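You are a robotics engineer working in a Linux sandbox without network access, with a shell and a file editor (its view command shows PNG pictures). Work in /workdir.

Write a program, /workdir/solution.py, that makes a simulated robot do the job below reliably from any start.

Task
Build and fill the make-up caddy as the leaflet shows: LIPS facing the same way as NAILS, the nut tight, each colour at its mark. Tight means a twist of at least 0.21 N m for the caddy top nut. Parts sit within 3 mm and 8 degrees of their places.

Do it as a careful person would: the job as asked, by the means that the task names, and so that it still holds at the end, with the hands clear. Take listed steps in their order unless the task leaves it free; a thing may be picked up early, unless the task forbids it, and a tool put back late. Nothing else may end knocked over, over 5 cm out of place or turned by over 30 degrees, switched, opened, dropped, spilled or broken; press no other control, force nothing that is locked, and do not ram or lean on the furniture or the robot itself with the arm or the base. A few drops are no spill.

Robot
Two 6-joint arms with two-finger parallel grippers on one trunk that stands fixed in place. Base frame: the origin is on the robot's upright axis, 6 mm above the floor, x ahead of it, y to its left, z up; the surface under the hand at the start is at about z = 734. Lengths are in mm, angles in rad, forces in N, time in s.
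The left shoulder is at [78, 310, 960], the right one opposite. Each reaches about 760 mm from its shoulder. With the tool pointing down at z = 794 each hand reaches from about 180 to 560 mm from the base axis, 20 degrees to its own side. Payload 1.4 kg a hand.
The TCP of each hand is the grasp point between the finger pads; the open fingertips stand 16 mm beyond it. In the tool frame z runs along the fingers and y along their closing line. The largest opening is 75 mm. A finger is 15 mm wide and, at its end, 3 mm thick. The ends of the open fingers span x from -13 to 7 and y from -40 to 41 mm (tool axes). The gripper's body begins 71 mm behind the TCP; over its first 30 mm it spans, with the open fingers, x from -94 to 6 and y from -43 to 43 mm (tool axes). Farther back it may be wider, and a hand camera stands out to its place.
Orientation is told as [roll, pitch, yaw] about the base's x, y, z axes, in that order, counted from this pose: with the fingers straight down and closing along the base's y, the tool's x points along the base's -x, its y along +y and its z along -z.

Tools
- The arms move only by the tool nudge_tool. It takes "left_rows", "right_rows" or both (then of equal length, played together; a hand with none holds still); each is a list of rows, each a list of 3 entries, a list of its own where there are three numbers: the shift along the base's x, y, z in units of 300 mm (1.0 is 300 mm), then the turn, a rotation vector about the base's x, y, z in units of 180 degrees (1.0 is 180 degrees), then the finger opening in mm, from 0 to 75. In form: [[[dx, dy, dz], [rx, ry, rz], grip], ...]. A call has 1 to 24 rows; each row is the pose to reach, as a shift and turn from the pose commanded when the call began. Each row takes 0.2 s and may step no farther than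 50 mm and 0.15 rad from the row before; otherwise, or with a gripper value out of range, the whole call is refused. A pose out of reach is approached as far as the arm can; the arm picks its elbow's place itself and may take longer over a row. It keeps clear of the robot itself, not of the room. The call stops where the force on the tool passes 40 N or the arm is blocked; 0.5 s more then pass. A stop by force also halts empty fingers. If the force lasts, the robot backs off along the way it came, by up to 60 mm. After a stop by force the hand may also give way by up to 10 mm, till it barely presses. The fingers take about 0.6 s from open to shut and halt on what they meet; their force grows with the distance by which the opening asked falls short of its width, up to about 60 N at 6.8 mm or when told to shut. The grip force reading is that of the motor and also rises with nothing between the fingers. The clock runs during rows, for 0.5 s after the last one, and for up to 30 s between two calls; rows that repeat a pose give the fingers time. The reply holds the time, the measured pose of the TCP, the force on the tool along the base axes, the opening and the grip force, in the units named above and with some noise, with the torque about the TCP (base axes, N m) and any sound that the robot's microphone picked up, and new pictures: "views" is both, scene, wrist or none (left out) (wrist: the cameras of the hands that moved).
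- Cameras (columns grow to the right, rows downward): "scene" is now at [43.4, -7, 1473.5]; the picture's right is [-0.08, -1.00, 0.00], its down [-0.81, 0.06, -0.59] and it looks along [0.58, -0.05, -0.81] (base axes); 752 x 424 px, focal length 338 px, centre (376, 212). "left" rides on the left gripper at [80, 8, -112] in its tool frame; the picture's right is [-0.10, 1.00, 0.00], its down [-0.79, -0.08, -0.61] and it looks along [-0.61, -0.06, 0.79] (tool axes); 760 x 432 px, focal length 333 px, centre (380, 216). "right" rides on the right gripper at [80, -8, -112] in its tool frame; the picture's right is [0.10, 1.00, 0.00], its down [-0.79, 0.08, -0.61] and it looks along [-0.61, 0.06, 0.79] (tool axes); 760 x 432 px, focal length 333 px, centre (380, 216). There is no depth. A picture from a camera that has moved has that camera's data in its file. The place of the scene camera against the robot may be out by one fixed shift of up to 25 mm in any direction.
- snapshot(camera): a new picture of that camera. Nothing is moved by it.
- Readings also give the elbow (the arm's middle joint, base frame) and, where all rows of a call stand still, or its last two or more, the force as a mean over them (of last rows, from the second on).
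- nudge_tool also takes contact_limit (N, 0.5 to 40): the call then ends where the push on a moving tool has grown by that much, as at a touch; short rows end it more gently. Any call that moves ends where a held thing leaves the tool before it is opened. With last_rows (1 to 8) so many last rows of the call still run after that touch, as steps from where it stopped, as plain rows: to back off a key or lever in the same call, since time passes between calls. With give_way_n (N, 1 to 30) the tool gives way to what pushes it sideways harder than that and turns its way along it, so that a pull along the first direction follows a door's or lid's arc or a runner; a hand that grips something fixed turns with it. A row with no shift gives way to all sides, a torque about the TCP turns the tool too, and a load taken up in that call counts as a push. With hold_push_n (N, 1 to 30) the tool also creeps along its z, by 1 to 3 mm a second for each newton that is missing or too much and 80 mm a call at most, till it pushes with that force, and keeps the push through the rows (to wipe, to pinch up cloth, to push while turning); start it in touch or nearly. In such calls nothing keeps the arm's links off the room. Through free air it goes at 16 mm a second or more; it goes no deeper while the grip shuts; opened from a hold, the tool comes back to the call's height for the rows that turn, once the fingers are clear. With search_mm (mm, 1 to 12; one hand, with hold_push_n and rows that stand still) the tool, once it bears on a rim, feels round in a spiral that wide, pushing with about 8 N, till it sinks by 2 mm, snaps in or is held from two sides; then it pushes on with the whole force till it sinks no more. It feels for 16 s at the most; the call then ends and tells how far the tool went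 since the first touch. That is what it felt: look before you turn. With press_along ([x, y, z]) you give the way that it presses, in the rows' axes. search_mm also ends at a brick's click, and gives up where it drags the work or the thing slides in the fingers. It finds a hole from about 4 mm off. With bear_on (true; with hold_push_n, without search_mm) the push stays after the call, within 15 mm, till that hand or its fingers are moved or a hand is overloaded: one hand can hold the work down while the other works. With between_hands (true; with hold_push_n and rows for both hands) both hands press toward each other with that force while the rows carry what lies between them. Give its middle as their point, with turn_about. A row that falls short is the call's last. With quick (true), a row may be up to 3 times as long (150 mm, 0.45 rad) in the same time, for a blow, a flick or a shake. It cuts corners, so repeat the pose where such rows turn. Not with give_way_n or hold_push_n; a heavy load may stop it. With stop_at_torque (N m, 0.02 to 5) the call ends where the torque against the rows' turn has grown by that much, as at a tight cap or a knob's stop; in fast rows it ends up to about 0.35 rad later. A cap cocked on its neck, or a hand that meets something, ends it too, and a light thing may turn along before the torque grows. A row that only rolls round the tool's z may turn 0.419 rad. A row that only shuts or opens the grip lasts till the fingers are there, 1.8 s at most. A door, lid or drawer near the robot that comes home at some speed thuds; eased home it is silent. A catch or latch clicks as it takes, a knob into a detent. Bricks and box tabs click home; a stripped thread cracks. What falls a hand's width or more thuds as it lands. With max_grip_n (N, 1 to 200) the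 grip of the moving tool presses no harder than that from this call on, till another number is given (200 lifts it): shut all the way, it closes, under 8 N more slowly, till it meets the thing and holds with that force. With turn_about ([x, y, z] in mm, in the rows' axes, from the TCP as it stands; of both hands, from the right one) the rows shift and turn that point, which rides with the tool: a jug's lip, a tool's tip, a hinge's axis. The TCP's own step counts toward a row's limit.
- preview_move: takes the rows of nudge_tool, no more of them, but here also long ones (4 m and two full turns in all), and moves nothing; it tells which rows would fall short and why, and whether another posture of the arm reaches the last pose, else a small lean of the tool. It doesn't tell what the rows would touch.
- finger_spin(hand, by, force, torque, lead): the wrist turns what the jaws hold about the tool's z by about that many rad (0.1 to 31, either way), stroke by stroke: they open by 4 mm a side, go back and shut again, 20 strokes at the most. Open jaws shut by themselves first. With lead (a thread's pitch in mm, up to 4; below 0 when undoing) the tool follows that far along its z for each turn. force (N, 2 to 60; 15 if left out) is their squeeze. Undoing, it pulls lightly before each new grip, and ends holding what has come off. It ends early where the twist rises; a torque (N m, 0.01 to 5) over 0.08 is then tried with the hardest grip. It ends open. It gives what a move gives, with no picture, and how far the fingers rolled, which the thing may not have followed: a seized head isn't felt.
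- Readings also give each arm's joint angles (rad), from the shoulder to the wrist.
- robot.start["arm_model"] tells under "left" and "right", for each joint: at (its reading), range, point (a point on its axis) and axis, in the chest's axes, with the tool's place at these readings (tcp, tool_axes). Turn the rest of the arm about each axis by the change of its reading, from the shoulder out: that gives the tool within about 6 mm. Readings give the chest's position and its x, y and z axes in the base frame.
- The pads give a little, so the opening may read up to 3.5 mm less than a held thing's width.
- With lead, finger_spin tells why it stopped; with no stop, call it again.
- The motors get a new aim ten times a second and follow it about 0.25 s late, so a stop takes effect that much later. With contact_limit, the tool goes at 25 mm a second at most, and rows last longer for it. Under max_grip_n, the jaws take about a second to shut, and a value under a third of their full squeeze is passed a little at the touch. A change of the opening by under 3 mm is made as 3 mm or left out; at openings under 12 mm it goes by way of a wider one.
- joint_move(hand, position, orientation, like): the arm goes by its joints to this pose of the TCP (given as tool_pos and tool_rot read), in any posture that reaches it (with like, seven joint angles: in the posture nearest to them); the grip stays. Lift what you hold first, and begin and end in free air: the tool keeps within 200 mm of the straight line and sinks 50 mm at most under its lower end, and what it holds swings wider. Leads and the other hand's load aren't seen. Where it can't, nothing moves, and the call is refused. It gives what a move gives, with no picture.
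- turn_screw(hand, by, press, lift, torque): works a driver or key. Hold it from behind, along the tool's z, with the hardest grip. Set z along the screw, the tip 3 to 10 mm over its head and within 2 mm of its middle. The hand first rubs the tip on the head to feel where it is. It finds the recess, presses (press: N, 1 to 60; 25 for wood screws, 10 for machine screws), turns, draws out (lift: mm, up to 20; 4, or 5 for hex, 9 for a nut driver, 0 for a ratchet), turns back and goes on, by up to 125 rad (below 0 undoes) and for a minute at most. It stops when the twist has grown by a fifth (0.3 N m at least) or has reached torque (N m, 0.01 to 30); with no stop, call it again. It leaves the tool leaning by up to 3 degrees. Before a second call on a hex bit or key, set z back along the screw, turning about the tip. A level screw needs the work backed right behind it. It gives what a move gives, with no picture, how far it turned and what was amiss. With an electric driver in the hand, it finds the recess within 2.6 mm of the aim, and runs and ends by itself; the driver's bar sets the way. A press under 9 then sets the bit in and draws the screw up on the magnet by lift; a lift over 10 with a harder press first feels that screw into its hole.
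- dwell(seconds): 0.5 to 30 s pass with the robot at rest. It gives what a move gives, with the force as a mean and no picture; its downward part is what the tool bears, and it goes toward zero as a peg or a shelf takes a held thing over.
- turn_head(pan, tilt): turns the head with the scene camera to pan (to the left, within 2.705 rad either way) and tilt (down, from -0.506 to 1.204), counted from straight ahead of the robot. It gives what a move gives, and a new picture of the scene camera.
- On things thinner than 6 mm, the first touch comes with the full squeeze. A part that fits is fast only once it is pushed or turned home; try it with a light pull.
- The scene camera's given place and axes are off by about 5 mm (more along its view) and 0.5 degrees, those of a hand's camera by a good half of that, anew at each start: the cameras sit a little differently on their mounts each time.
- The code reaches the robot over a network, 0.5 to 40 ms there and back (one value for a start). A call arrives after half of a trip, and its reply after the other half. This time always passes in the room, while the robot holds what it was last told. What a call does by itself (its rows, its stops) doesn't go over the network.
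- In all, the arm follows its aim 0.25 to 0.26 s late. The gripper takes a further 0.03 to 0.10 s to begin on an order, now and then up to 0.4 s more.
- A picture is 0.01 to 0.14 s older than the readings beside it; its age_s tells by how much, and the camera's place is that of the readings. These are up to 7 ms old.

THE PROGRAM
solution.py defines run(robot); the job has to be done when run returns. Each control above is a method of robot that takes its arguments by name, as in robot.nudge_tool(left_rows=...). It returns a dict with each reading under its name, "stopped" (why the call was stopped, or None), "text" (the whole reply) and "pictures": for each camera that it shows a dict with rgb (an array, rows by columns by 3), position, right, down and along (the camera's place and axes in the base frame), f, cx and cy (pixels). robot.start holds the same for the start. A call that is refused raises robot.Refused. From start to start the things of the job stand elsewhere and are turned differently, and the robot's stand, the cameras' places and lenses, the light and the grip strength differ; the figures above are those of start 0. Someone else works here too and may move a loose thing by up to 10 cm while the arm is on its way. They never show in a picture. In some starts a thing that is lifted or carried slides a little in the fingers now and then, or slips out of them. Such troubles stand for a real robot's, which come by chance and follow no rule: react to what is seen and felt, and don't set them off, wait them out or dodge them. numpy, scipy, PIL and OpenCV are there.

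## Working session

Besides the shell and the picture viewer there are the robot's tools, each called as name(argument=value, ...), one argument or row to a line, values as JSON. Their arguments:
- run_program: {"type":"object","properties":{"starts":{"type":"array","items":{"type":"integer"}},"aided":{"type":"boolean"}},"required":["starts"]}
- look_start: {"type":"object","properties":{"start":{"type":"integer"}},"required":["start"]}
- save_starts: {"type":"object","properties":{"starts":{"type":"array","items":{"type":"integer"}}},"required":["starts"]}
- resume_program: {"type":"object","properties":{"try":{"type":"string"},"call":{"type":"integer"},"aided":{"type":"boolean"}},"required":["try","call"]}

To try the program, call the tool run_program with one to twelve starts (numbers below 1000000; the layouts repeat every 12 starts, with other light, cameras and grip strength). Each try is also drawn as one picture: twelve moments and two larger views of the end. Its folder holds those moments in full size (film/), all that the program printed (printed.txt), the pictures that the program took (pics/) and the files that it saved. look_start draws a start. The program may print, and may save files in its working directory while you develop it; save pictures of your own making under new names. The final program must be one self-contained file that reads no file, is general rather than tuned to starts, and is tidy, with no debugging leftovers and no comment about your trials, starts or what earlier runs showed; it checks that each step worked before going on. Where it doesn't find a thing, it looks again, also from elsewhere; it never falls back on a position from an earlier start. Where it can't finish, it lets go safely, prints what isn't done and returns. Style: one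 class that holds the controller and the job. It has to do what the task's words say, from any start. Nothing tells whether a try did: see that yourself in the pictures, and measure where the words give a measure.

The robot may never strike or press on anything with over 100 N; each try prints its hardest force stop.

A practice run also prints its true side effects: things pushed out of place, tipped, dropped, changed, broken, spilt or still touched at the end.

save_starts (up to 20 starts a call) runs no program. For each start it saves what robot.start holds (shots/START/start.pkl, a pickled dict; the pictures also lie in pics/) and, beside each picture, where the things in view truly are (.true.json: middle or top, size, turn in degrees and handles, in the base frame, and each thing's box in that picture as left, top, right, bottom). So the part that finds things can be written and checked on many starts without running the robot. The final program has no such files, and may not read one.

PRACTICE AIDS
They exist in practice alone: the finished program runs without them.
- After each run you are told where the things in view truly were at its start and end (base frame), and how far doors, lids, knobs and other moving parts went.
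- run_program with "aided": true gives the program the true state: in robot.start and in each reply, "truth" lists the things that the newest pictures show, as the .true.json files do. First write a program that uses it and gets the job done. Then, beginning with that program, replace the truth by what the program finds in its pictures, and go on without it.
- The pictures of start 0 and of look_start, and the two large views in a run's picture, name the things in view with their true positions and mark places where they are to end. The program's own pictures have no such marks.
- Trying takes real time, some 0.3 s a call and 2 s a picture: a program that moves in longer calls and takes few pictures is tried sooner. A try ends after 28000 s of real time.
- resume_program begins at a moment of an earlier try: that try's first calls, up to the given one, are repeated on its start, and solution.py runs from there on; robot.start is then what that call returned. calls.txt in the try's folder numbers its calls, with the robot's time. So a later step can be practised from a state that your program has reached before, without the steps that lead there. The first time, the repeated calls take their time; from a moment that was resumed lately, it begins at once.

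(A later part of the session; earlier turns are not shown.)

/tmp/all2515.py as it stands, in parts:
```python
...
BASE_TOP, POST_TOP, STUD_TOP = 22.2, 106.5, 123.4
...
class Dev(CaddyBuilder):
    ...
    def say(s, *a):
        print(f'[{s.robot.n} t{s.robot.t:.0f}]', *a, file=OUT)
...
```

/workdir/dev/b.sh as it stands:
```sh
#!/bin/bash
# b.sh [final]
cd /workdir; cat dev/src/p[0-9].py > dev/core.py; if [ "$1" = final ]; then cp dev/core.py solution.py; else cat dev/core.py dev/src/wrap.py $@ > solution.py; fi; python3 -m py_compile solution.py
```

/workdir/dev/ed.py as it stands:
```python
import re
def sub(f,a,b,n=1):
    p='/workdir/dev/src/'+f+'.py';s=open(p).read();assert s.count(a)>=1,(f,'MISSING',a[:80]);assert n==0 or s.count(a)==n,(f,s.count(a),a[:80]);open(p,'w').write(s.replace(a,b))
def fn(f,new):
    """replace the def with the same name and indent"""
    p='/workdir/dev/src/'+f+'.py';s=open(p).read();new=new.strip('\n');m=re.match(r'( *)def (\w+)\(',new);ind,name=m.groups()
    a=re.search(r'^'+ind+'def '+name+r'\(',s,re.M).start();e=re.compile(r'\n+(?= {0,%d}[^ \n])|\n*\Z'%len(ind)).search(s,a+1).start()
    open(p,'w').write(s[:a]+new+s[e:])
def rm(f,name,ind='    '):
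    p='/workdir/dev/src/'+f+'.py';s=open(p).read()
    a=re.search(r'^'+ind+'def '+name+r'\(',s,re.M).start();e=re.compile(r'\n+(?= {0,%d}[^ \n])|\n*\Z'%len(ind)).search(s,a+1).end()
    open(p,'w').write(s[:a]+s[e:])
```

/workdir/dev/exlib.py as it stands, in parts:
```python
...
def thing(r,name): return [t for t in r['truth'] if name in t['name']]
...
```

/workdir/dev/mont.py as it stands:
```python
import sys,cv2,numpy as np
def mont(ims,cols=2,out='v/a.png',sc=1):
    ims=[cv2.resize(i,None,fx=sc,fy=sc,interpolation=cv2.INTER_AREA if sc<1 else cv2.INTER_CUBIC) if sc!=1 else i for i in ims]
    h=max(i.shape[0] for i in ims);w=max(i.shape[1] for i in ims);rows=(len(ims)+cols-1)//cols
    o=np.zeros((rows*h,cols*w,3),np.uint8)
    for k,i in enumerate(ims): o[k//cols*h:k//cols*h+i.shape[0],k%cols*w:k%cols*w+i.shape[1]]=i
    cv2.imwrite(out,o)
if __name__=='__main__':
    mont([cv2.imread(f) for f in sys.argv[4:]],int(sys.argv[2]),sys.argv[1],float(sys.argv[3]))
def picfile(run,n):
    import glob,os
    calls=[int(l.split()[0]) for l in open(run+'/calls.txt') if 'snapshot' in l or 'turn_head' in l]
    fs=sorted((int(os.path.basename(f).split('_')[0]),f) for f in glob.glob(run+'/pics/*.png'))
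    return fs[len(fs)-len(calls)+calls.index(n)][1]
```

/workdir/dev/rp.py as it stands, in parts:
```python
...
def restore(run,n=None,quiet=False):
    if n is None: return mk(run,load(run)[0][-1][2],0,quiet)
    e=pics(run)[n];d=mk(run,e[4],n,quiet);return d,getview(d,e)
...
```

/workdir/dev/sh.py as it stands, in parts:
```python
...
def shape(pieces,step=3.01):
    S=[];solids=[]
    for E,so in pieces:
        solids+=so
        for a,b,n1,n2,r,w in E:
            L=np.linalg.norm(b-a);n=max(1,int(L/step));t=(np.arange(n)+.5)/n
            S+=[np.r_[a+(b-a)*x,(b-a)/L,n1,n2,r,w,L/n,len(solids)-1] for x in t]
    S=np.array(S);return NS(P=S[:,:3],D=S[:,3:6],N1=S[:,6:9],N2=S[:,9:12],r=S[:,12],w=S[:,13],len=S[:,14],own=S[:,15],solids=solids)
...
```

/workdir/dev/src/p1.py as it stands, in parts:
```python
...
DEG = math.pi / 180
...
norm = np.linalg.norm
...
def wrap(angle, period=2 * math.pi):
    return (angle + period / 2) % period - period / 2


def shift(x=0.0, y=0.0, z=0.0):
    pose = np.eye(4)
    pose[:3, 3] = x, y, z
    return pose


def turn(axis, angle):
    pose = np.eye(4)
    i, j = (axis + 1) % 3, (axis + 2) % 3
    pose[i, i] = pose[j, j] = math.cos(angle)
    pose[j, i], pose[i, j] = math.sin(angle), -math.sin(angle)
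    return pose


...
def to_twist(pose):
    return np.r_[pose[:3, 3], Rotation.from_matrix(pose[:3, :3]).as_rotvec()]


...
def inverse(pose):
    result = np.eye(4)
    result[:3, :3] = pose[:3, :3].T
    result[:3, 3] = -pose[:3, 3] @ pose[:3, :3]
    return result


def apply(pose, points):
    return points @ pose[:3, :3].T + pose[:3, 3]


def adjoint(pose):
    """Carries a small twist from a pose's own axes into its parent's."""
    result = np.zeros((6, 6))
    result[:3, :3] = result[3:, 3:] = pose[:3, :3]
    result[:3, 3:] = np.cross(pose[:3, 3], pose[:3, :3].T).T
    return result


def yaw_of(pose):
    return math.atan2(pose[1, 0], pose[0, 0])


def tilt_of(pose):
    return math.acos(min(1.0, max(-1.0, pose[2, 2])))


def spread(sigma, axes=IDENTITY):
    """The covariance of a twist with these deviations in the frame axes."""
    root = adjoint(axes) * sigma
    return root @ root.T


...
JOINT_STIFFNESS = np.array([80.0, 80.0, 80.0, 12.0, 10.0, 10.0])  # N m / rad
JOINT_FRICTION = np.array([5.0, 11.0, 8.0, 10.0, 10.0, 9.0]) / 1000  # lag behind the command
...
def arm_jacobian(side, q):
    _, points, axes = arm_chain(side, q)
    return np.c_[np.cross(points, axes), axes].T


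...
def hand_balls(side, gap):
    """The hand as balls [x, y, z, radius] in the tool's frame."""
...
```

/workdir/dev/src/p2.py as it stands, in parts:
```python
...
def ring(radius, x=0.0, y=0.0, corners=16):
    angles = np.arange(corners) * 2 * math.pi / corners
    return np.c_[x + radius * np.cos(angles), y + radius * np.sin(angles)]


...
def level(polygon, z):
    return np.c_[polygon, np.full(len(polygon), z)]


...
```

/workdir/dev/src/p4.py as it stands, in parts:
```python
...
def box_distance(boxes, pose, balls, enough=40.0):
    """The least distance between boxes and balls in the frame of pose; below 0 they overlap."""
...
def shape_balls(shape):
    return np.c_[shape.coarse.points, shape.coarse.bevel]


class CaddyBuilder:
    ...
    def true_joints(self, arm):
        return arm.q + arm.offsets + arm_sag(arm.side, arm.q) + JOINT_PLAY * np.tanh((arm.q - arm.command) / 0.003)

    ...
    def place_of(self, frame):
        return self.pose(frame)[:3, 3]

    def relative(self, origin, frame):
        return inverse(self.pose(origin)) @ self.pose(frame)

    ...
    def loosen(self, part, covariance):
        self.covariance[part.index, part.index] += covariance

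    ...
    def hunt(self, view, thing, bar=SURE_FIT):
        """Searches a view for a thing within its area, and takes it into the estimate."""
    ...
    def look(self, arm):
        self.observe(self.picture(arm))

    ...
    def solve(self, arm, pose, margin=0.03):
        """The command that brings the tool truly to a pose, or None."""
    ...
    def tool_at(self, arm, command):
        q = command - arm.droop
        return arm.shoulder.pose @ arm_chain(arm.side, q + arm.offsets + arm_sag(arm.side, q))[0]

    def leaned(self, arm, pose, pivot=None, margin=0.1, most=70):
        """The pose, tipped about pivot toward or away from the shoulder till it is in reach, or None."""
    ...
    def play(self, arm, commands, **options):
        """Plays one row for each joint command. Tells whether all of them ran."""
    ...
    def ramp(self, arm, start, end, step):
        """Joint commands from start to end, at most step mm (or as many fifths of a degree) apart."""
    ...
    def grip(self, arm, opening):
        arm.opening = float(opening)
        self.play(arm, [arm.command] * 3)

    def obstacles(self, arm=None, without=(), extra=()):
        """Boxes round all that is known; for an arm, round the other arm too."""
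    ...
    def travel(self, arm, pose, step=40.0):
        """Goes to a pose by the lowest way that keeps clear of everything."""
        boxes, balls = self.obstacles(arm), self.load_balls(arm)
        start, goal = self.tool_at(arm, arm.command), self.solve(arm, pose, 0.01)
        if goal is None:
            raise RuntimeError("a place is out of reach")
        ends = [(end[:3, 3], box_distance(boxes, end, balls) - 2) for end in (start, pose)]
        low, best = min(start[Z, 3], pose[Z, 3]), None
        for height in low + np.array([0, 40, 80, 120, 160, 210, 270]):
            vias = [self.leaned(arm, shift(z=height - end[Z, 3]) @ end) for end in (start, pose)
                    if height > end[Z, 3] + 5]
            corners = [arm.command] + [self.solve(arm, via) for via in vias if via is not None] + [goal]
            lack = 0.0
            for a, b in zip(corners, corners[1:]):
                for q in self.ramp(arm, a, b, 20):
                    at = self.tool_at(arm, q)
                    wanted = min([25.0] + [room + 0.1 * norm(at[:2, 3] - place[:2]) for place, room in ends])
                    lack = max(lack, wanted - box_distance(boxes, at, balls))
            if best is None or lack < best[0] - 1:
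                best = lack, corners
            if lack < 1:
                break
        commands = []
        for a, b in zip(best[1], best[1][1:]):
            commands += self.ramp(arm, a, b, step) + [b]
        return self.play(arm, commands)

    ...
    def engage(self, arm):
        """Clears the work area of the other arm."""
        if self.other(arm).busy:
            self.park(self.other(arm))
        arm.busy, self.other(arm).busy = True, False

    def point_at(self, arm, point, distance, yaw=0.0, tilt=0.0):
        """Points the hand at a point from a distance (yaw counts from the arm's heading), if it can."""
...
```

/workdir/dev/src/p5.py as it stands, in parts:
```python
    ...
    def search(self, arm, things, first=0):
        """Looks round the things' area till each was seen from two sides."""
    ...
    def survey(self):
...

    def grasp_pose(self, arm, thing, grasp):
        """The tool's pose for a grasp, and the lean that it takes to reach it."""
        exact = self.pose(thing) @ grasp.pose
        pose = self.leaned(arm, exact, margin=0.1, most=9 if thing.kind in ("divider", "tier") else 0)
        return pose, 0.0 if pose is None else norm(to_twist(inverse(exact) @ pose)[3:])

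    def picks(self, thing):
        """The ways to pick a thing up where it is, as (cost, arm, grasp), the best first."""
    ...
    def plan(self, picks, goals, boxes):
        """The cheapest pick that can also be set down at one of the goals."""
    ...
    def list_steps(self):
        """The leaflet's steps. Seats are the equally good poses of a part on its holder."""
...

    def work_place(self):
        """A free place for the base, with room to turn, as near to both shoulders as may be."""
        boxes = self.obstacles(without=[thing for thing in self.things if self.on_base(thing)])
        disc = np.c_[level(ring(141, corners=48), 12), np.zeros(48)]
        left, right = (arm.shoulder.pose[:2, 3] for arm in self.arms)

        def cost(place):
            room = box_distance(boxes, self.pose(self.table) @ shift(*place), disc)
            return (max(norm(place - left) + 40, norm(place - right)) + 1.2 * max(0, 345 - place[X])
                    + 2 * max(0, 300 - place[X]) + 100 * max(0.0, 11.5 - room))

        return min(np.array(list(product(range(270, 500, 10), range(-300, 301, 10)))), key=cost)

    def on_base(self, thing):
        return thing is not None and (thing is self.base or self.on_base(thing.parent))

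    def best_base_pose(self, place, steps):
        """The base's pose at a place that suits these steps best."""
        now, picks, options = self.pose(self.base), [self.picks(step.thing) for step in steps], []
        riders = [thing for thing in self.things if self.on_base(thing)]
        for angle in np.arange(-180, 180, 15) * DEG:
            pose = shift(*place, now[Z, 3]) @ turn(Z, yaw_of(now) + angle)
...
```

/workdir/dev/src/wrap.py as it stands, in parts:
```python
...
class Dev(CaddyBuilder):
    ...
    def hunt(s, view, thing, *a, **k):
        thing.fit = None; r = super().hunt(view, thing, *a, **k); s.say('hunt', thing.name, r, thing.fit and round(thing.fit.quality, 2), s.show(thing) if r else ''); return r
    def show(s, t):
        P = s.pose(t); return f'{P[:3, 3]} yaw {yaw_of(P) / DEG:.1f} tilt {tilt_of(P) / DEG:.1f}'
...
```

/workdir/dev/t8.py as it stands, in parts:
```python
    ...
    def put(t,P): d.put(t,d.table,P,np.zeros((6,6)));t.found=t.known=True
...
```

```bash
cd /workdir/dev
cat > src/p6.py <<'EOF'
    # ------------------------------------------------------------ fine moves

    def commands_for(self, arm, poses):
        commands = [None if pose is None else self.solve(arm, pose, 0.0) for pose in poses]
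        if any(q is None for q in commands):
            raise RuntimeError("a place is out of reach")
        return commands

    def push(self, arm, point, force, torque=(0, 0, 0)):
        """What must be added to the command for the tool to bear on a point with a force."""
        wrench = adjoint(arm.shoulder.pose).T @ np.r_[force, np.cross(point, force) + 1000 * np.array(torque)]
        return wrench @ arm_jacobian(arm.side, self.true_joints(arm)) / 1000 / JOINT_STIFFNESS

    def glide(self, arm, poses, step=6.0):
        """Moves slowly through poses, leading each joint by its friction."""
        path = [arm.q + arm.droop]
        for q in self.commands_for(arm, poses):
            path += self.ramp(arm, path[-1], q, step)
        lead = JOINT_FRICTION * np.tanh((path[-1] - path[0]) / 0.005)
        commands = self.ramp(arm, arm.command, path[1] + lead, 20) + [q + lead for q in path[2:] + path[-1:] * 2]
        return self.play(arm, commands + path[-1:])

    def shake(self, arm, command, strength=2.2, rows=16):
        """Comes to rest on a command with a fading shake, which frees the joints of their friction."""
        swings = [strength * (1 - i / rows) * (-1) ** (i // 2) for i in range(rows + 1)]
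        commands = [command + swing * JOINT_FRICTION * [1, 1, -1, 1, 1, 1] for swing in swings]
        return self.play(arm, self.ramp(arm, arm.command, commands[0], 25) + commands[1:])

    def settle(self, arm, pose, tolerance, tries=3):
        """Brings the tool to a nearby pose as exactly as the readings tell."""
        for _ in range(tries):
            miss = to_twist(inverse(pose) @ self.pose(arm.tool))
            if norm(miss * [1, 1, 1, 60, 60, 60]) < tolerance:
                return
            self.shake(arm, *self.commands_for(arm, [pose]))
            arm.droop = np.clip(0.3 * arm.droop + 0.7 * (arm.command - arm.q), -0.05, 0.05)

    def column(self, arm, pose, heights):
        """Poses straight over a pose, leaned where the reach requires it."""
        return [self.leaned(arm, shift(z=height) @ pose, margin=0.03) for height in heights]

    def rise(self, arm, height):
        return self.glide(arm, self.column(arm, self.pose(arm.tool), np.linspace(0, height, 6)[1:]), 9)

    def relax(self, arm):
        """Commands the arm to where it is, so that it bears on nothing."""
        self.play(arm, self.ramp(arm, arm.command, arm.q, 8))

    # ------------------------------------------------------------ taking and letting go

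    def top_of(self, thing):
        return apply(self.pose(thing), thing.shape.coarse.points)[:, Z].max()

    def headroom(self, arm, pose, thing):
        """How far the tool must rise from a pose for the fingers to be over a thing."""
        return self.top_of(thing) + 14 - apply(pose, hand_balls(arm.side, 40)[:48, :3])[:, Z].min()

    def nearest_arm(self, point):
        return min(self.arms, key=lambda arm: norm(point - arm.shoulder.pose[:3, 3]))

    def has_moved(self, thing, before, limit):
        points = thing.shape.coarse.points if thing is not self.nut else thing.shape.centre[None]
        return not thing.found or norm(apply(self.pose(thing), points) - apply(before, points), axis=1).max() > limit

    def take(self, arm, thing, grasp):
        """Goes over a thing, looks again, lowers the hand and grips. Tells whether it is held."""
        self.engage(arm)
        self.grip(arm, grasp.opening)
        before, (pose, _) = self.pose(thing), self.grasp_pose(arm, thing, grasp)
        height = self.headroom(arm, pose, thing)
        self.travel(arm, *self.column(arm, pose, [height + 10]))
        for heights, tolerance in (([height], 1.5), (np.linspace(height, 0, 6)[1:], 2.5)):
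            self.look(arm)
            pose, _ = self.grasp_pose(arm, thing, grasp, 0.0)
            if pose is None or self.has_moved(thing, before, 10):
                return False
            poses = self.column(arm, pose, heights)
            self.glide(arm, poses)
            self.settle(arm, poses[-1], tolerance)
        self.look(arm)
        if self.has_moved(thing, before, 12):
            self.rise(arm, height)
            return False
        self.grip(arm, 0)
        arm.held = thing
        self.put(thing, arm.tool, self.pose(arm.tool) @ inverse(grasp.pose),
                 spread([2.5, 0.6, 2.5, 0.03, 0.05, 0.03], grasp.pose))
        if abs(arm.gap - grasp.width + 1) > 3.2:
            self.release(arm, self.table, before, grasp.opening, 5)
            return False
        return True

    def release(self, arm, holder, pose, opening, doubt):
        """Lets go of the held thing, which is then near pose on holder, and lifts the hand clear."""
        thing, arm.held = arm.held, None
        self.relax(arm)
        self.grip(arm, opening)
        arm.droop = np.zeros(6)
        self.put(thing, holder, pose, spread([doubt, doubt, 0.5, 0.003, 0.003, 2 * doubt / thing.shape.size]))
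        self.rise(arm, self.headroom(arm, self.pose(arm.tool), thing))

    # ------------------------------------------------------------ the base

    def drag_route(self, place):
        """Places along which the base can slide to place past the trays, or None."""
        pose = self.pose(self.base)
        boxes = self.obstacles(without=[thing for thing in self.things if self.on_base(thing)])
        rim = shape_balls(self.base.shape)[self.base.shape.coarse.points[:, Z] < 3] + [0, 0, 10, 0]
        start, routes = pose[:2, 3], []
        for via in [start + (place - start) / 2] + [start + r * way for r in (50, 100, 150) for way in ring(1, corners=24)]:
            route = np.vstack([np.linspace(a, b, 2 + int(norm(b - a) / 22))[1:] for a, b in ((start, via), (via, place))])
            room = [box_distance(boxes, shift(*point - start) @ pose, rim, 12) for point in route]
            if min(room) > min(5.0, box_distance(boxes, pose, rim) - 1):
                routes.append((norm(via - start) + norm(place - via) + sum((12 - r) ** 2 for r in room), route))
        return min(routes, key=lambda route: route[0])[1] if routes else None

    def slide_base(self, poses):
        """Slides the base by its post through poses. Tells whether it could be taken for that."""
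        riders = [thing for thing in self.things if self.on_base(thing)]
        way = self.plan(self.picks(self.base), poses[-1:], self.obstacles(without=riders))
        if way.cost == math.inf or not self.take(way.arm, self.base, way.grasp):
            return False
        arm, lead = way.arm, np.zeros(3)
        hold = inverse(poses[0]) @ self.pose(arm.tool)
        for goal in poses[1:] + poses[-1:]:
            aim = self.leaned(arm, shift(*lead[:2]) @ goal @ turn(Z, lead[2]) @ hold, margin=0.0, most=3)
            if aim is None or not self.play(arm, self.ramp(arm, arm.command, self.solve(arm, aim, 0.0), 7)):
                break
            now = self.pose(arm.tool) @ inverse(hold)
            lead += 0.7 * np.r_[goal[:2, 3] - now[:2, 3], wrap(yaw_of(goal) - yaw_of(now))]
            lead = np.clip(lead, [-18, -18, -0.12], [18, 18, 0.12])
        now = self.pose(arm.tool) @ inverse(hold)
        post = apply(now, np.array([0, 0, hold[Z, 3]]))
        self.release(arm, self.table, shift(*post[:2], self.place_of(self.table)[Z]) @ turn(Z, yaw_of(now)), 45, 5)
        self.base.area = post, 170
        self.point_at(arm, self.place_of(self.base), 190)
        self.look(arm)
        return True

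    def bring_base(self, steps):
        """Slides the base within reach of both hands, and turns it to suit the steps."""
        for _ in range(8):
            self.locate(self.base)
            pose = self.pose(self.base)
            place, route = self.work_place()
            if route is not None:
                self.slide_base([pose] + [shift(*point - pose[:2, 3]) @ pose for point in route])
                continue
            angle = wrap(yaw_of(self.best_base_pose(pose[:2, 3], steps)) - yaw_of(pose))
            if abs(angle) < 5 * DEG:
                return
            angle /= math.ceil(abs(angle) / (100 * DEG))
            self.slide_base([pose @ turn(Z, part) for part in np.linspace(0, angle, 2 + int(abs(angle) / 0.25))])

    def locate(self, thing):
        if not thing.found and not self.search(self.nearest_arm(thing.area[0]), [thing]):
            raise RuntimeError(f"the {thing.name} was not found again")

EOF
python3 - <<'EOF'
from ed import *
fn('p5','''
    def work_place(self):
        """A free place with room to turn the base, near both shoulders, and the route there if it is elsewhere."""
        boxes = self.obstacles(without=[thing for thing in self.things if self.on_base(thing)])
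        disc = np.c_[level(ring(141, corners=48), 12), np.zeros(48)]
        left, right = (arm.shoulder.pose[:2, 3] for arm in self.arms)

        def cost(place, margin=11.0):
            room = box_distance(boxes, self.pose(self.table) @ shift(*place), disc)
            return (max(norm(place - left) + 40, norm(place - right)) + 1.2 * max(0, 345 - place[X])
                    + 2 * max(0, 300 - place[X]) + 100 * max(0.0, margin - room))

        here = self.place_of(self.base)[:2]
        for place in sorted(np.array(list(product(range(270, 500, 10), range(-300, 301, 10)))), key=cost):
            if cost(here, 2.0) < cost(place) + 35:
                break
            route = self.drag_route(place)
            if route is not None:
                return place, route
        return here, None
''')
sub('p5','def grasp_pose(self, arm, thing, grasp):','def grasp_pose(self, arm, thing, grasp, margin=0.1):')
sub('p5','margin=0.1, most=9','margin=margin, most=9')
sub('wrap','''    def show(s, t):''','''    def err(s, arm, pose):
        P = s.pose(arm.tool); return f'{P[:3, 3] - pose[:3, 3]} {to_twist(P @ inverse(pose))[3:] / DEG}'
    def glide(s, arm, poses, *a, **k):
        r = super().glide(arm, poses, *a, **k); s.say('  glide', s.err(arm, poses[-1])); return r
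    def shake(s, arm, command, *a, **k):
        P = s.tool_at(arm, command); r = super().shake(arm, command, *a, **k); s.say('  shake', s.err(arm, P), (arm.command - arm.q) * 1e3); return r
    def take(s, arm, thing, grasp):
        s.say('TAKE', thing.name, arm.name, s.show(thing), 'tilt', round(180 - tilt_of(grasp.pose) / DEG), grasp.pose[:3, 3]); r = super().take(arm, thing, grasp); s.say('TOOK', r, arm.gap, arm.q); return r
    def show(s, t):''')
sub('wrap',"thing.fit = None; r = super().hunt(view, thing, *a, **k); s.say(","thing.fit = None; r = super().hunt(view, thing, *a, **k); thing.fit and s.say(")
EOF
cat > x1.py <<'EOF'

def xrun(s):
    s.survey(); steps = s.list_steps(); s.bring_base(steps); s.say('BASE', s.show(s.base))
    for st in steps[:8]:
        t = st.thing; s.locate(t)
        way = s.plan(s.picks(t), [s.pose(st.holder) @ x for x in st.seats], s.obstacles(without=[t]))
        arm = way.arm; seat = st.seats[way.goal]
        if not s.take(arm, t, way.grasp): continue
        s.look(arm); s.rise(arm, 30); s.loosen(t, spread([1, .2, 1, .01, .03, .01], way.grasp.pose)); s.look(arm)
        mouth = BASE_TOP - seat[Z, 3]
        aim = lambda h: s.pose(st.holder) @ shift(z=h) @ seat @ inverse(t.pose)
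        def rep(tag):
            s.loosen(t, spread([.5, .1, .5, .005, .02, .01], way.grasp.pose)); s.look(arm); e = to_twist(inverse(seat) @ s.relative(st.holder, t)); s.say(tag, e[:3], e[3:] / DEG, 'inhand', to_twist(t.pose @ way.grasp.pose) * [1, 1, 1, 57, 57, 57]); return e
        s.travel(arm, aim(mouth + 25)); rep('ABOVE')
        s.glide(arm, [aim(mouth + 7)]); s.settle(arm, aim(mouth + 7), .1, 1); rep('NEAR')
        s.settle(arm, aim(mouth + 7), .1, 1); rep('NEAR')
        s.glide(arm, [aim(mouth - 4)], 2); e = rep('TOUCH')
        for i in range(2):
            if e[Z] > mouth - 2: s.shake(arm, arm.command, 2.5, 20); e = rep('SHAKEN')
        if e[Z] < mouth - 2:
            s.glide(arm, [aim(-8)], 3); s.shake(arm, arm.command, 2, 12); e = rep('DOWN')
        s.release(arm, st.holder, s.pose(t), way.grasp.width + 10, 2); s.loosen(t, spread([0, 0, 2, .03, .03, 0])); s.look(arm)
        e = to_twist(inverse(seat) @ s.relative(st.holder, t)); s.say('END', e[:3], e[3:] / DEG)
Dev.run = xrun
EOF
./b.sh dev/x1.py
```

```text
(no output)
```

run_program(
  starts=[0],
)

```text
start 0: the program ran to its end; ended at 690 s after 365 calls; force stops 0; side effects: none; picture: runs/010_start0/film.png
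truly, at the start (base frame, mm): caddy base middle [544.0, -30.0, 796.0], turned -16.0 degrees; caddy divider middle [478.0, 287.0, 782.0], turned -93.0 degrees; caddy divider middle [513.0, 286.0, 782.0], turned -93.0 degrees; caddy divider middle [548.0, 284.0, 782.0], turned -93.0 degrees; caddy divider middle [583.0, 283.0, 782.0], turned -93.0 degrees; teal nail varnish middle [584.0, -369.0, 777.0], turned -83.0 degrees; yellow nail varnish middle [586.0, -269.0, 777.0], turned -103.0 degrees; blue nail varnish middle [633.0, -420.0, 777.0], turned -76.0 degrees; green nail varnish middle [635.0, -320.0, 777.0], turned -96.0 degrees; caddy top tier middle [720.0, 246.0, 761.0], turned 9.0 degrees; beige square lipstick middle [510.0, -342.0, 777.0], turned -91.0 degrees; pink square lipstick middle [448.0, -406.0, 777.0], turned -91.0 degrees; orange square lipstick middle [511.0, -277.0, 777.0], turned -91.0 degrees; red square lipstick middle [450.0, -341.0, 777.0], turned -91.0 degrees; purple square lipstick middle [508.0, -407.0, 777.0], turned -91.0 degrees; brown square lipstick middle [451.0, -276.0, 777.0], turned -91.0 degrees
truly, at the end (base frame, mm): caddy base middle [332.0, 32.0, 796.0], turned -74.0 degrees; caddy divider middle [348.0, -22.0, 792.0], turned -74.0 degrees; caddy divider middle [381.0, 46.0, 785.0], turned 16.0 degrees; caddy divider middle [319.0, 80.0, 785.0], turned 106.0 degrees; caddy divider middle [284.0, 19.0, 785.0], turned -164.0 degrees; teal nail varnish middle [252.0, 64.0, 776.0], turned 16.0 degrees; yellow nail varnish middle [286.0, -53.0, 780.0], turned -74.0 degrees; blue nail varnish middle [378.0, 119.0, 780.0], turned -74.0 degrees; caddy top tier middle [720.0, 246.0, 761.0], turned 9.0 degrees; beige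 square lipstick middle [510.0, -342.0, 777.0], turned -91.0 degrees; orange square lipstick middle [511.0, -277.0, 777.0], turned -91.0 degrees; red square lipstick middle [450.0, -341.0, 777.0], turned -91.0 degrees; purple square lipstick middle [508.0, -407.0, 777.0], turned -91.0 degrees; brown square lipstick middle [451.0, -276.0, 777.0], turned -91.0 degrees; caddy top nut middle [523.0, 185.0, 753.0], turned -93.0 degrees; divider tray middle [586.0, 242.0, 744.0], turned -93.0 degrees
```

```bash
cd /workdir; cat > dev/o.sh <<'EOF'
#!/bin/bash
# o.sh run pattern
grep -E "$2" /workdir/runs/$1/out.txt | sed -E 's/ t[0-9]+\]/]/; s/ +/ /g; s/\[ /[/g; s/ \]/]/g'
EOF
chmod +x dev/o.sh; dev/o.sh 010_start0 '!!|BAD|\] (TAKE|TOOK|BASE|NEAR|TOUCH|SHAKEN|DOWN|END)|hunt.*True' | cut -c1-100 | sed 's/inhand.*//' | head -110
```

```text
[4] hunt base True 0.97 [527.1 -43.7 739.] yaw -16.1 tilt 0.0
[4] hunt tray True 0.93 [524. -356.7 740.6] yaw 88.5 tilt 0.3
[4] hunt tray True 0.92 [570.4 227. 743.6] yaw 87.5 tilt 0.8
[21] hunt brown lipstick True 0.81 [437.7 -279.5 742.1] yaw 87.3 tilt 0.1
[21] hunt purple lipstick True 0.87 [494.9 -411.1 741.9] yaw -3.0 tilt 0.3
[21] hunt red lipstick True 0.97 [436.4 -344.4 742.3] yaw -0.4 tilt 0.0
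[21] hunt orange lipstick True 0.87 [499.5 -280.7 741.6] yaw 88.8 tilt 0.9
[21] hunt pink lipstick True 0.96 [434.7 -409.3 741.8] yaw -1.6 tilt 0.1
[21] hunt beige lipstick True 0.93 [496. -346. 741.9] yaw 88.4 tilt 0.7
[21] hunt green varnish True 0.9 [622.3 -324.4 741.9] yaw 84.5 tilt 0.2
[21] hunt blue varnish True 0.86 [620.1 -424.4 741.8] yaw 14.1 tilt 0.2
[21] hunt teal varnish True 0.87 [571.4 -372.8 741.8] yaw 6.4 tilt 0.2
[21] hunt yellow varnish True 0.82 [573.9 -272.8 741.9] yaw 76.1 tilt 0.1
[42] hunt divider True 0.92 [505.3 281.7 741.3] yaw -92.7 tilt 0.1
[42] hunt divider True 0.96 [540.3 279.9 741.3] yaw -92.5 tilt 0.2
[42] hunt divider True 0.97 [575.5 278.2 741.3] yaw -92.7 tilt 0.2
[42] hunt nut True 0.78 [514.5 181.3 741.3] yaw 15.3 tilt 0.3
[44] hunt tier True 0.99 [711.8 241.3 752.9] yaw 9.0 tilt 0.1
[44] hunt divider True 0.97 [469. 283.1 741.1] yaw -92.8 tilt 0.1
[52] TAKE base right [533.3 -34.8 735.] yaw -16.2 tilt 0.1 tilt 50 [-0. -2.6 51.9]
[67] TOOK True 11.9 [0.4 0.9 1.5 0.1 0.9 -0.7]
[85] TAKE base left [318.5 28.7 735.] yaw -15.9 tilt 0.0 tilt 10 [-3.9 0. 103.3]
[94] TOOK True 11.9 [0.8 0.5 1.7 0.7 1.6 0.5]
[105] BASE [321.4 29.4 733.9] yaw -74.7 tilt 0.0
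[105] TAKE divider left [469.3 283.3 739.9] yaw -92.7 tilt 0.2 tilt 10 [-15.9 0. 69.3]
[116] TOOK True 5.1 [0. 0.7 1.5 0.9 1.4 -1.6]
[124] NEAR [-0.5 -0.6 25.9] [-0.1 -0.1 -0.1] 
[126] NEAR [0.1 0.4 24.5] [-0. -0.1 0.3] 
[128] TOUCH [1.3 0.9 18.3] [0.2 -0.4 0.2] 
[130] SHAKEN [3.5 0.2 18.2] [0.3 -0.7 -0.] 
[132] SHAKEN [3.7 0.1 18.2] [0.2 -0.6 -0.2] 
[136] END [3.7 0.2 17.8] [-0.5 0.4 -0.1]
[136] TAKE divider left [504.4 281.5 739.7] yaw -92.8 tilt 0.1 tilt 10 [-15.9 0. 69.3]
[147] TOOK True 5.1 [0. 0.8 1.3 1. 1.4 -1.6]
[152] . l divider q0.46 e0.48 p0.98 sh1.00 s1.8 d2.3 r0.3 BAD
[152] . l divider q0.44 e0.47 p0.98 sh1.00 s2.7 d1.8 r0.4 BAD
[155] . l divider q0.34 e0.36 p0.99 sh1.00 s2.1 d0.5 r0.6 BAD
[155] . l divider q0.35 e0.39 p0.99 sh1.00 s3.3 d2.1 r0.3 BAD
[155] NEAR [-0.6 -0.6 25.6] [-0.2 0.2 -0.2] 
[157] . l divider q0.38 e0.40 p0.99 sh1.00 s1.9 d2.9 r0.3 BAD
[157] . l divider q0.37 e0.39 p0.99 sh1.00 s1.7 d1.1 r0.2 BAD
[157] NEAR [0.3 0.5 25.8] [0. 0.1 0.1] 
[159] . l divider q0.35 e0.40 p0.86 sh1.00 s3.4 d1.1 r0.9 BAD
[159] . l divider q0.34 e0.35 p0.86 sh1.00 s1.7 d0.8 r0.3 BAD
[159] TOUCH [0.6 0.2 14.8] [0.1 0.1 0.1] 
[162] . l divider q0.34 e0.37 p0.90 sh1.00 s2.7 d0.5 r0.5 BAD
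[162] . l divider q0.34 e0.37 p0.90 sh1.00 s2.6 d0.4 r0.5 BAD
[162] DOWN [0.4 -0.3 5.2] [-0.3 0. -0.2] 
[166] . l divider q0.41 e0.42 p0.99 sh1.00 s2.0 d1.1 r0.8 BAD
[166] . l divider q0.42 e0.44 p0.99 sh1.00 s2.1 d1.2 r0.9 BAD
[166] END [0.6 0. 5.3] [0.1 0.5 -0.6]
[166] TAKE divider left [539.5 279.7 739.8] yaw -92.8 tilt 0.1 tilt 25 [-0.4 -0. 66.3]
[180] TOOK True 5.1 [0.1 1. 1. 1.1 2. 1.6]
[189] NEAR [-1.1 1.1 24.6] [-0.1 -0.1 0.] 
[191] NEAR [1.2 0.7 24.1] [0.1 0. 0.2] 
[193] TOUCH [-1.6 0.7 16.4] [0.2 0.8 0.1] 
[195] SHAKEN [-3.1 0.3 16.] [0. 1.5 -0.] 
[198] DOWN [-3.4 0.1 4.] [0.1 0.9 0.2] 
[202] END [-4. 0.3 3.4] [0.1 -0.1 0.2]
[202] TAKE divider left [574.6 278. 739.7] yaw -93.0 tilt 0.2 tilt 0 [-16. 0. 70.]
[211] TOOK True 5.1 [0.1 1.2 0.6 1.3 1.6 -1.5]
[216] . l divider q0.43 e0.43 p0.97 sh1.00 s0.7 d0.4 r0.6 BAD
[216] . l divider q0.42 e0.45 p0.98 sh0.53 s2.3 d0.5 r0.1 BAD
[216] . l divider q0.43 e0.44 p0.92 sh1.00 s1.3 d1.5 r0.2 BAD
[216] . l divider q0.42 e0.44 p0.98 sh0.54 s2.4 d0.5 r0.2 BAD
[219] . l divider q0.44 e0.45 p0.90 sh1.00 s2.0 d0.3 r1.1 BAD
[219] . l divider q0.42 e0.45 p0.98 sh0.66 s2.8 d0.6 r0.1 BAD
[219] . l divider q0.44 e0.46 p0.90 sh1.00 s2.5 d0.8 r1.5 BAD
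[219] . l divider q0.41 e0.45 p0.98 sh0.65 s3.1 d0.5 r0.1 BAD
[219] NEAR [1.7 -1.2 23.9] [0. -0.1 -0.2] 
[221] . l divider q0.47 e0.49 p0.95 sh1.00 s2.2 d1.3 r2.1 BAD
[221] . l divider q0.41 e0.48 p0.98 sh0.61 s4.1 d0.8 r0.3 BAD
[221] . l divider q0.49 e0.51 p0.94 sh1.00 s2.5 d1.4 r2.2 BAD
[221] . l divider q0.41 e0.47 p0.98 sh0.60 s4.0 d0.8 r0.2 BAD
[221] NEAR [0.9 -0.1 24.4] [-0.1 -0.2 -0.] 
[223] . l divider q0.40 e0.40 p0.95 sh1.00 s0.9 d1.1 r0.7 BAD
[223] . l divider q0.37 e0.42 p0.98 sh0.55 s3.5 d0.8 r0.3 BAD
[223] . l divider q0.39 e0.40 p0.92 sh1.00 s1.0 d1.1 r0.7 BAD
[223] . l divider q0.34 e0.38 p0.98 sh0.57 s3.4 d0.6 r0.3 BAD
[223] TOUCH [0.8 -0.2 19.7] [0. -0.3 -0.1] 
[225] . l divider q0.41 e0.41 p0.83 sh1.00 s1.0 d0.3 r0.8 BAD
[225] . l divider q0.40 e0.46 p0.98 sh0.64 s3.8 d0.6 r0.3 BAD
[225] . l divider q0.40 e0.41 p0.84 sh1.00 s1.3 d0.4 r0.9 BAD
[225] . l divider q0.40 e0.46 p0.98 sh0.64 s3.9 d0.6 r0.3 BAD
[225] SHAKEN [0.6 0.2 19.6] [0.2 -0.2 0.1] 
[227] . l divider q0.37 e0.37 p0.84 sh1.00 s1.0 d1.1 r0.8 BAD
[227] . l divider q0.32 e0.42 p0.98 sh0.63 s5.0 d0.8 r0.3 BAD
[227] . l divider q0.37 e0.37 p0.88 sh1.00 s1.2 d0.6 r0.4 BAD
[227] . l divider q0.32 e0.41 p0.98 sh0.63 s4.9 d0.8 r0.2 BAD
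[227] SHAKEN [-0.4 0. 17.7] [0.1 0.2 0.1] 
[231] . l divider q0.48 e0.49 p0.98 sh1.00 s0.8 d0.1 r0.1 BAD
[231] . l divider q0.42 e0.45 p0.98 sh0.55 s2.9 d0.7 r0.1 BAD
[231] . l divider q0.48 e0.49 p0.98 sh1.00 s0.8 d0.3 r0.2 BAD
[231] . l divider q0.41 e0.45 p0.98 sh0.57 s3.0 d0.7 r0.1 BAD
[231] END [-5.1 -0. 14.] [-0.6 -0.6 -0.3]
[231] TAKE green varnish right [624. -324.9 739.3] yaw 84.1 tilt 0.4 tilt 25 [-1.8 3.1 59.3]
[244] . r teal varnish q0.45 e0.46 p0.61 sh0.54 s1.7 d0.4 r0.2 BAD
[245] TOOK True 15.4 [-0.1 1.1 0.9 0.7 1.3 -0.4]
[250] . r divider q0.28 e0.32 p0.95 sh0.25 s3.3 d3.4 r0.7 BAD
[250] . r divider q0.46 e0.46 p0.82 sh0.46 s0.6 d0.4 r0.1 BAD
[253] . r divider q0.29 e0.31 p0.55 sh0.33 s2.7 d3.5 r0.3 BAD
[253] . r divider q0.29 e0.31 p0.55 sh0.33 s2.6 d3.6 r0.3 BAD
[253] NEAR [-1.5 1.1 17.9] [0.4 0.9 0.9] 
[255] . r divider q0.27 e0.31 p0.55 sh0.33 s3.2 d2.8 r0.3 BAD
[255] . r divider q0.23 e0.26 p0.56 sh0.34 s2.8 d0.7 r0.4 BAD
[255] NEAR [-2. -1.2 19.4] [-0.2 0.4 0.5] 
[257] TOUCH [1.6 0.1 12.9] [0.4 -0.3 -0.1] 
[259] SHAKEN [0.5 -1.2 8.6] [-0.5 -0.6 -0.] 
[262] DOWN [0.5 -1.4 0.8] [-0.3 0. 0.6] 
[266] . r divider q0.23 e0.23 p0.67 sh0.33 s0.7 d0.6 r0.2 BAD
```

```bash
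cd /workdir/dev; ls -la . src; cat b.sh ed.py o.sh
```

```text
.:
total 692876
drwxr-xr-x 3 agent agent      4096 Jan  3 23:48 .
drwxr-xr-x 9 agent agent      4096 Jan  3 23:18 ..
-rw-r--r-- 1 agent agent     92277 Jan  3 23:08 arm.pkl
-rwxr-xr-x 1 agent agent       224 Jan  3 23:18 b.sh
-rw-r--r-- 1 agent agent 174049534 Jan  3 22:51 ba0.pkl
-rw-r--r-- 1 agent agent 185768187 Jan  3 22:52 ba1.pkl
-rw-r--r-- 1 agent agent 174626469 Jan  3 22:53 ba2.pkl
-rw-r--r-- 1 agent agent 174462738 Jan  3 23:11 ba3.pkl
-rw-r--r-- 1 agent agent     75765 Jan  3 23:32 core.py
-rw-r--r-- 1 agent agent      1281 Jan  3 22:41 e1.py
-rw-r--r-- 1 agent agent      1472 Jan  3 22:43 e2.py
-rw-r--r-- 1 agent agent       737 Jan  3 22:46 e3.py
-rw-r--r-- 1 agent agent       912 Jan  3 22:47 e4.py
-rw-r--r-- 1 agent agent       462 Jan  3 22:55 e5.py
-rw-r--r-- 1 agent agent      1248 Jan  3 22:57 e6.py
-rw-r--r-- 1 agent agent       823 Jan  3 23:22 ed.py
-rw-r--r-- 1 agent agent      1982 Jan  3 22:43 exlib.py
-rw-r--r-- 1 agent agent       938 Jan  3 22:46 g1.py
-rw-r--r-- 1 agent agent       767 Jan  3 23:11 g10.py
-rw-r--r-- 1 agent agent       469 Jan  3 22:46 g2.py
-rw-r--r-- 1 agent agent      1556 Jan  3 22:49 g3.py
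-rw-r--r-- 1 agent agent      2987 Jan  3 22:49 g4.py
-rw-r--r-- 1 agent agent      3046 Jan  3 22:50 g5.py
-rw-r--r-- 1 agent agent      2148 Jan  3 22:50 g6.py
-rw-r--r-- 1 agent agent      2477 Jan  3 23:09 g7.py
-rw-r--r-- 1 agent agent       874 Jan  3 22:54 g8.py
-rw-r--r-- 1 agent agent      2725 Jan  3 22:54 g9.py
-rw-r--r-- 1 agent agent      2095 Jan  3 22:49 gf.py
-rw-r--r-- 1 agent agent       775 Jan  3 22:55 h1.py
-rw-r--r-- 1 agent agent      2103 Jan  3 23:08 h2.py
-rw-r--r-- 1 agent agent      1231 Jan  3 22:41 k1.py
-rw-r--r-- 1 agent agent      1903 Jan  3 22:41 kin.py
-rw-r--r-- 1 agent agent       958 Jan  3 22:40 m1.py
-rw-r--r-- 1 agent agent       862 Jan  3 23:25 mont.py
-rw-r--r-- 1 agent agent      3493 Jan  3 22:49 mounts.pkl
-rwxr-xr-x 1 agent agent       128 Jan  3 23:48 o.sh
-rw-r--r-- 1 agent agent      1017 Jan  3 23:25 ov.py
-rw-r--r-- 1 agent agent      2570 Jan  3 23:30 rp.py
-rw-r--r-- 1 agent agent      4235 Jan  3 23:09 sh.py
drwxr-xr-x 2 agent agent      4096 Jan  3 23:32 src
-rw-r--r-- 1 agent agent       699 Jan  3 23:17 t1.py
-rw-r--r-- 1 agent agent       962 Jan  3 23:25 t2.py
-rw-r--r-- 1 agent agent      1483 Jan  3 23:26 t3.py
-rw-r--r-- 1 agent agent       594 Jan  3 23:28 t4.py
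-rw-r--r-- 1 agent agent    226568 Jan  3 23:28 t5.pkl
-rw-r--r-- 1 agent agent      1370 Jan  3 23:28 t5.py
-rw-r--r-- 1 agent agent      1740 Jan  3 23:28 t6.py
-rw-r--r-- 1 agent agent      1863 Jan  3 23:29 t7.py
-rw-r--r-- 1 agent agent      1330 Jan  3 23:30 t8.py
-rw-r--r-- 1 agent agent      1612 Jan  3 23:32 x1.py

src:
total 100
drwxr-xr-x 2 agent agent  4096 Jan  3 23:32 .
drwxr-xr-x 3 agent agent  4096 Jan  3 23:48 ..
-rw-r--r-- 1 agent agent  8181 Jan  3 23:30 p1.py
-rw-r--r-- 1 agent agent 10678 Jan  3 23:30 p2.py
-rw-r--r-- 1 agent agent 14262 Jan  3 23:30 p3.py
-rw-r--r-- 1 agent agent 24005 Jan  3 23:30 p4.py
-rw-r--r-- 1 agent agent  9973 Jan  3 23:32 p5.py
-rw-r--r-- 1 agent agent  8577 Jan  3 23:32 p6.py
-rw-r--r-- 1 agent agent    89 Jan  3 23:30 p9.py
-rw-r--r-- 1 agent agent  3700 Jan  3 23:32 wrap.py
#!/bin/bash
# b.sh [final]
cd /workdir; cat dev/src/p[0-9].py > dev/core.py; if [ "$1" = final ]; then cp dev/core.py solution.py; else cat dev/core.py dev/src/wrap.py $@ > solution.py; fi; python3 -m py_compile solution.py
import re
def sub(f,a,b,n=1):
    p='/workdir/dev/src/'+f+'.py';s=open(p).read();assert s.count(a)>=1,(f,'MISSING',a[:80]);assert n==0 or s.count(a)==n,(f,s.count(a),a[:80]);open(p,'w').write(s.replace(a,b))
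def fn(f,new):
    """replace the def with the same name and indent"""
    p='/workdir/dev/src/'+f+'.py';s=open(p).read();new=new.strip('\n');m=re.match(r'( *)def (\w+)\(',new);ind,name=m.groups()
    a=re.search(r'^'+ind+'def '+name+r'\(',s,re.M).start();e=re.compile(r'\n+(?= {0,%d}[^ \n])|\n*\Z'%len(ind)).search(s,a+1).start()
    open(p,'w').write(s[:a]+new+s[e:])
def rm(f,name,ind='    '):
    p='/workdir/dev/src/'+f+'.py';s=open(p).read()
    a=re.search(r'^'+ind+'def '+name+r'\(',s,re.M).start();e=re.compile(r'\n+(?= {0,%d}[^ \n])|\n*\Z'%len(ind)).search(s,a+1).end()
    open(p,'w').write(s[:a]+s[e:])
#!/bin/bash
# o.sh run pattern
grep -E "$2" /workdir/runs/$1/out.txt | sed -E 's/ t[0-9]+\]/]/; s/ +/ /g; s/\[ /[/g; s/ \]/]/g'
```

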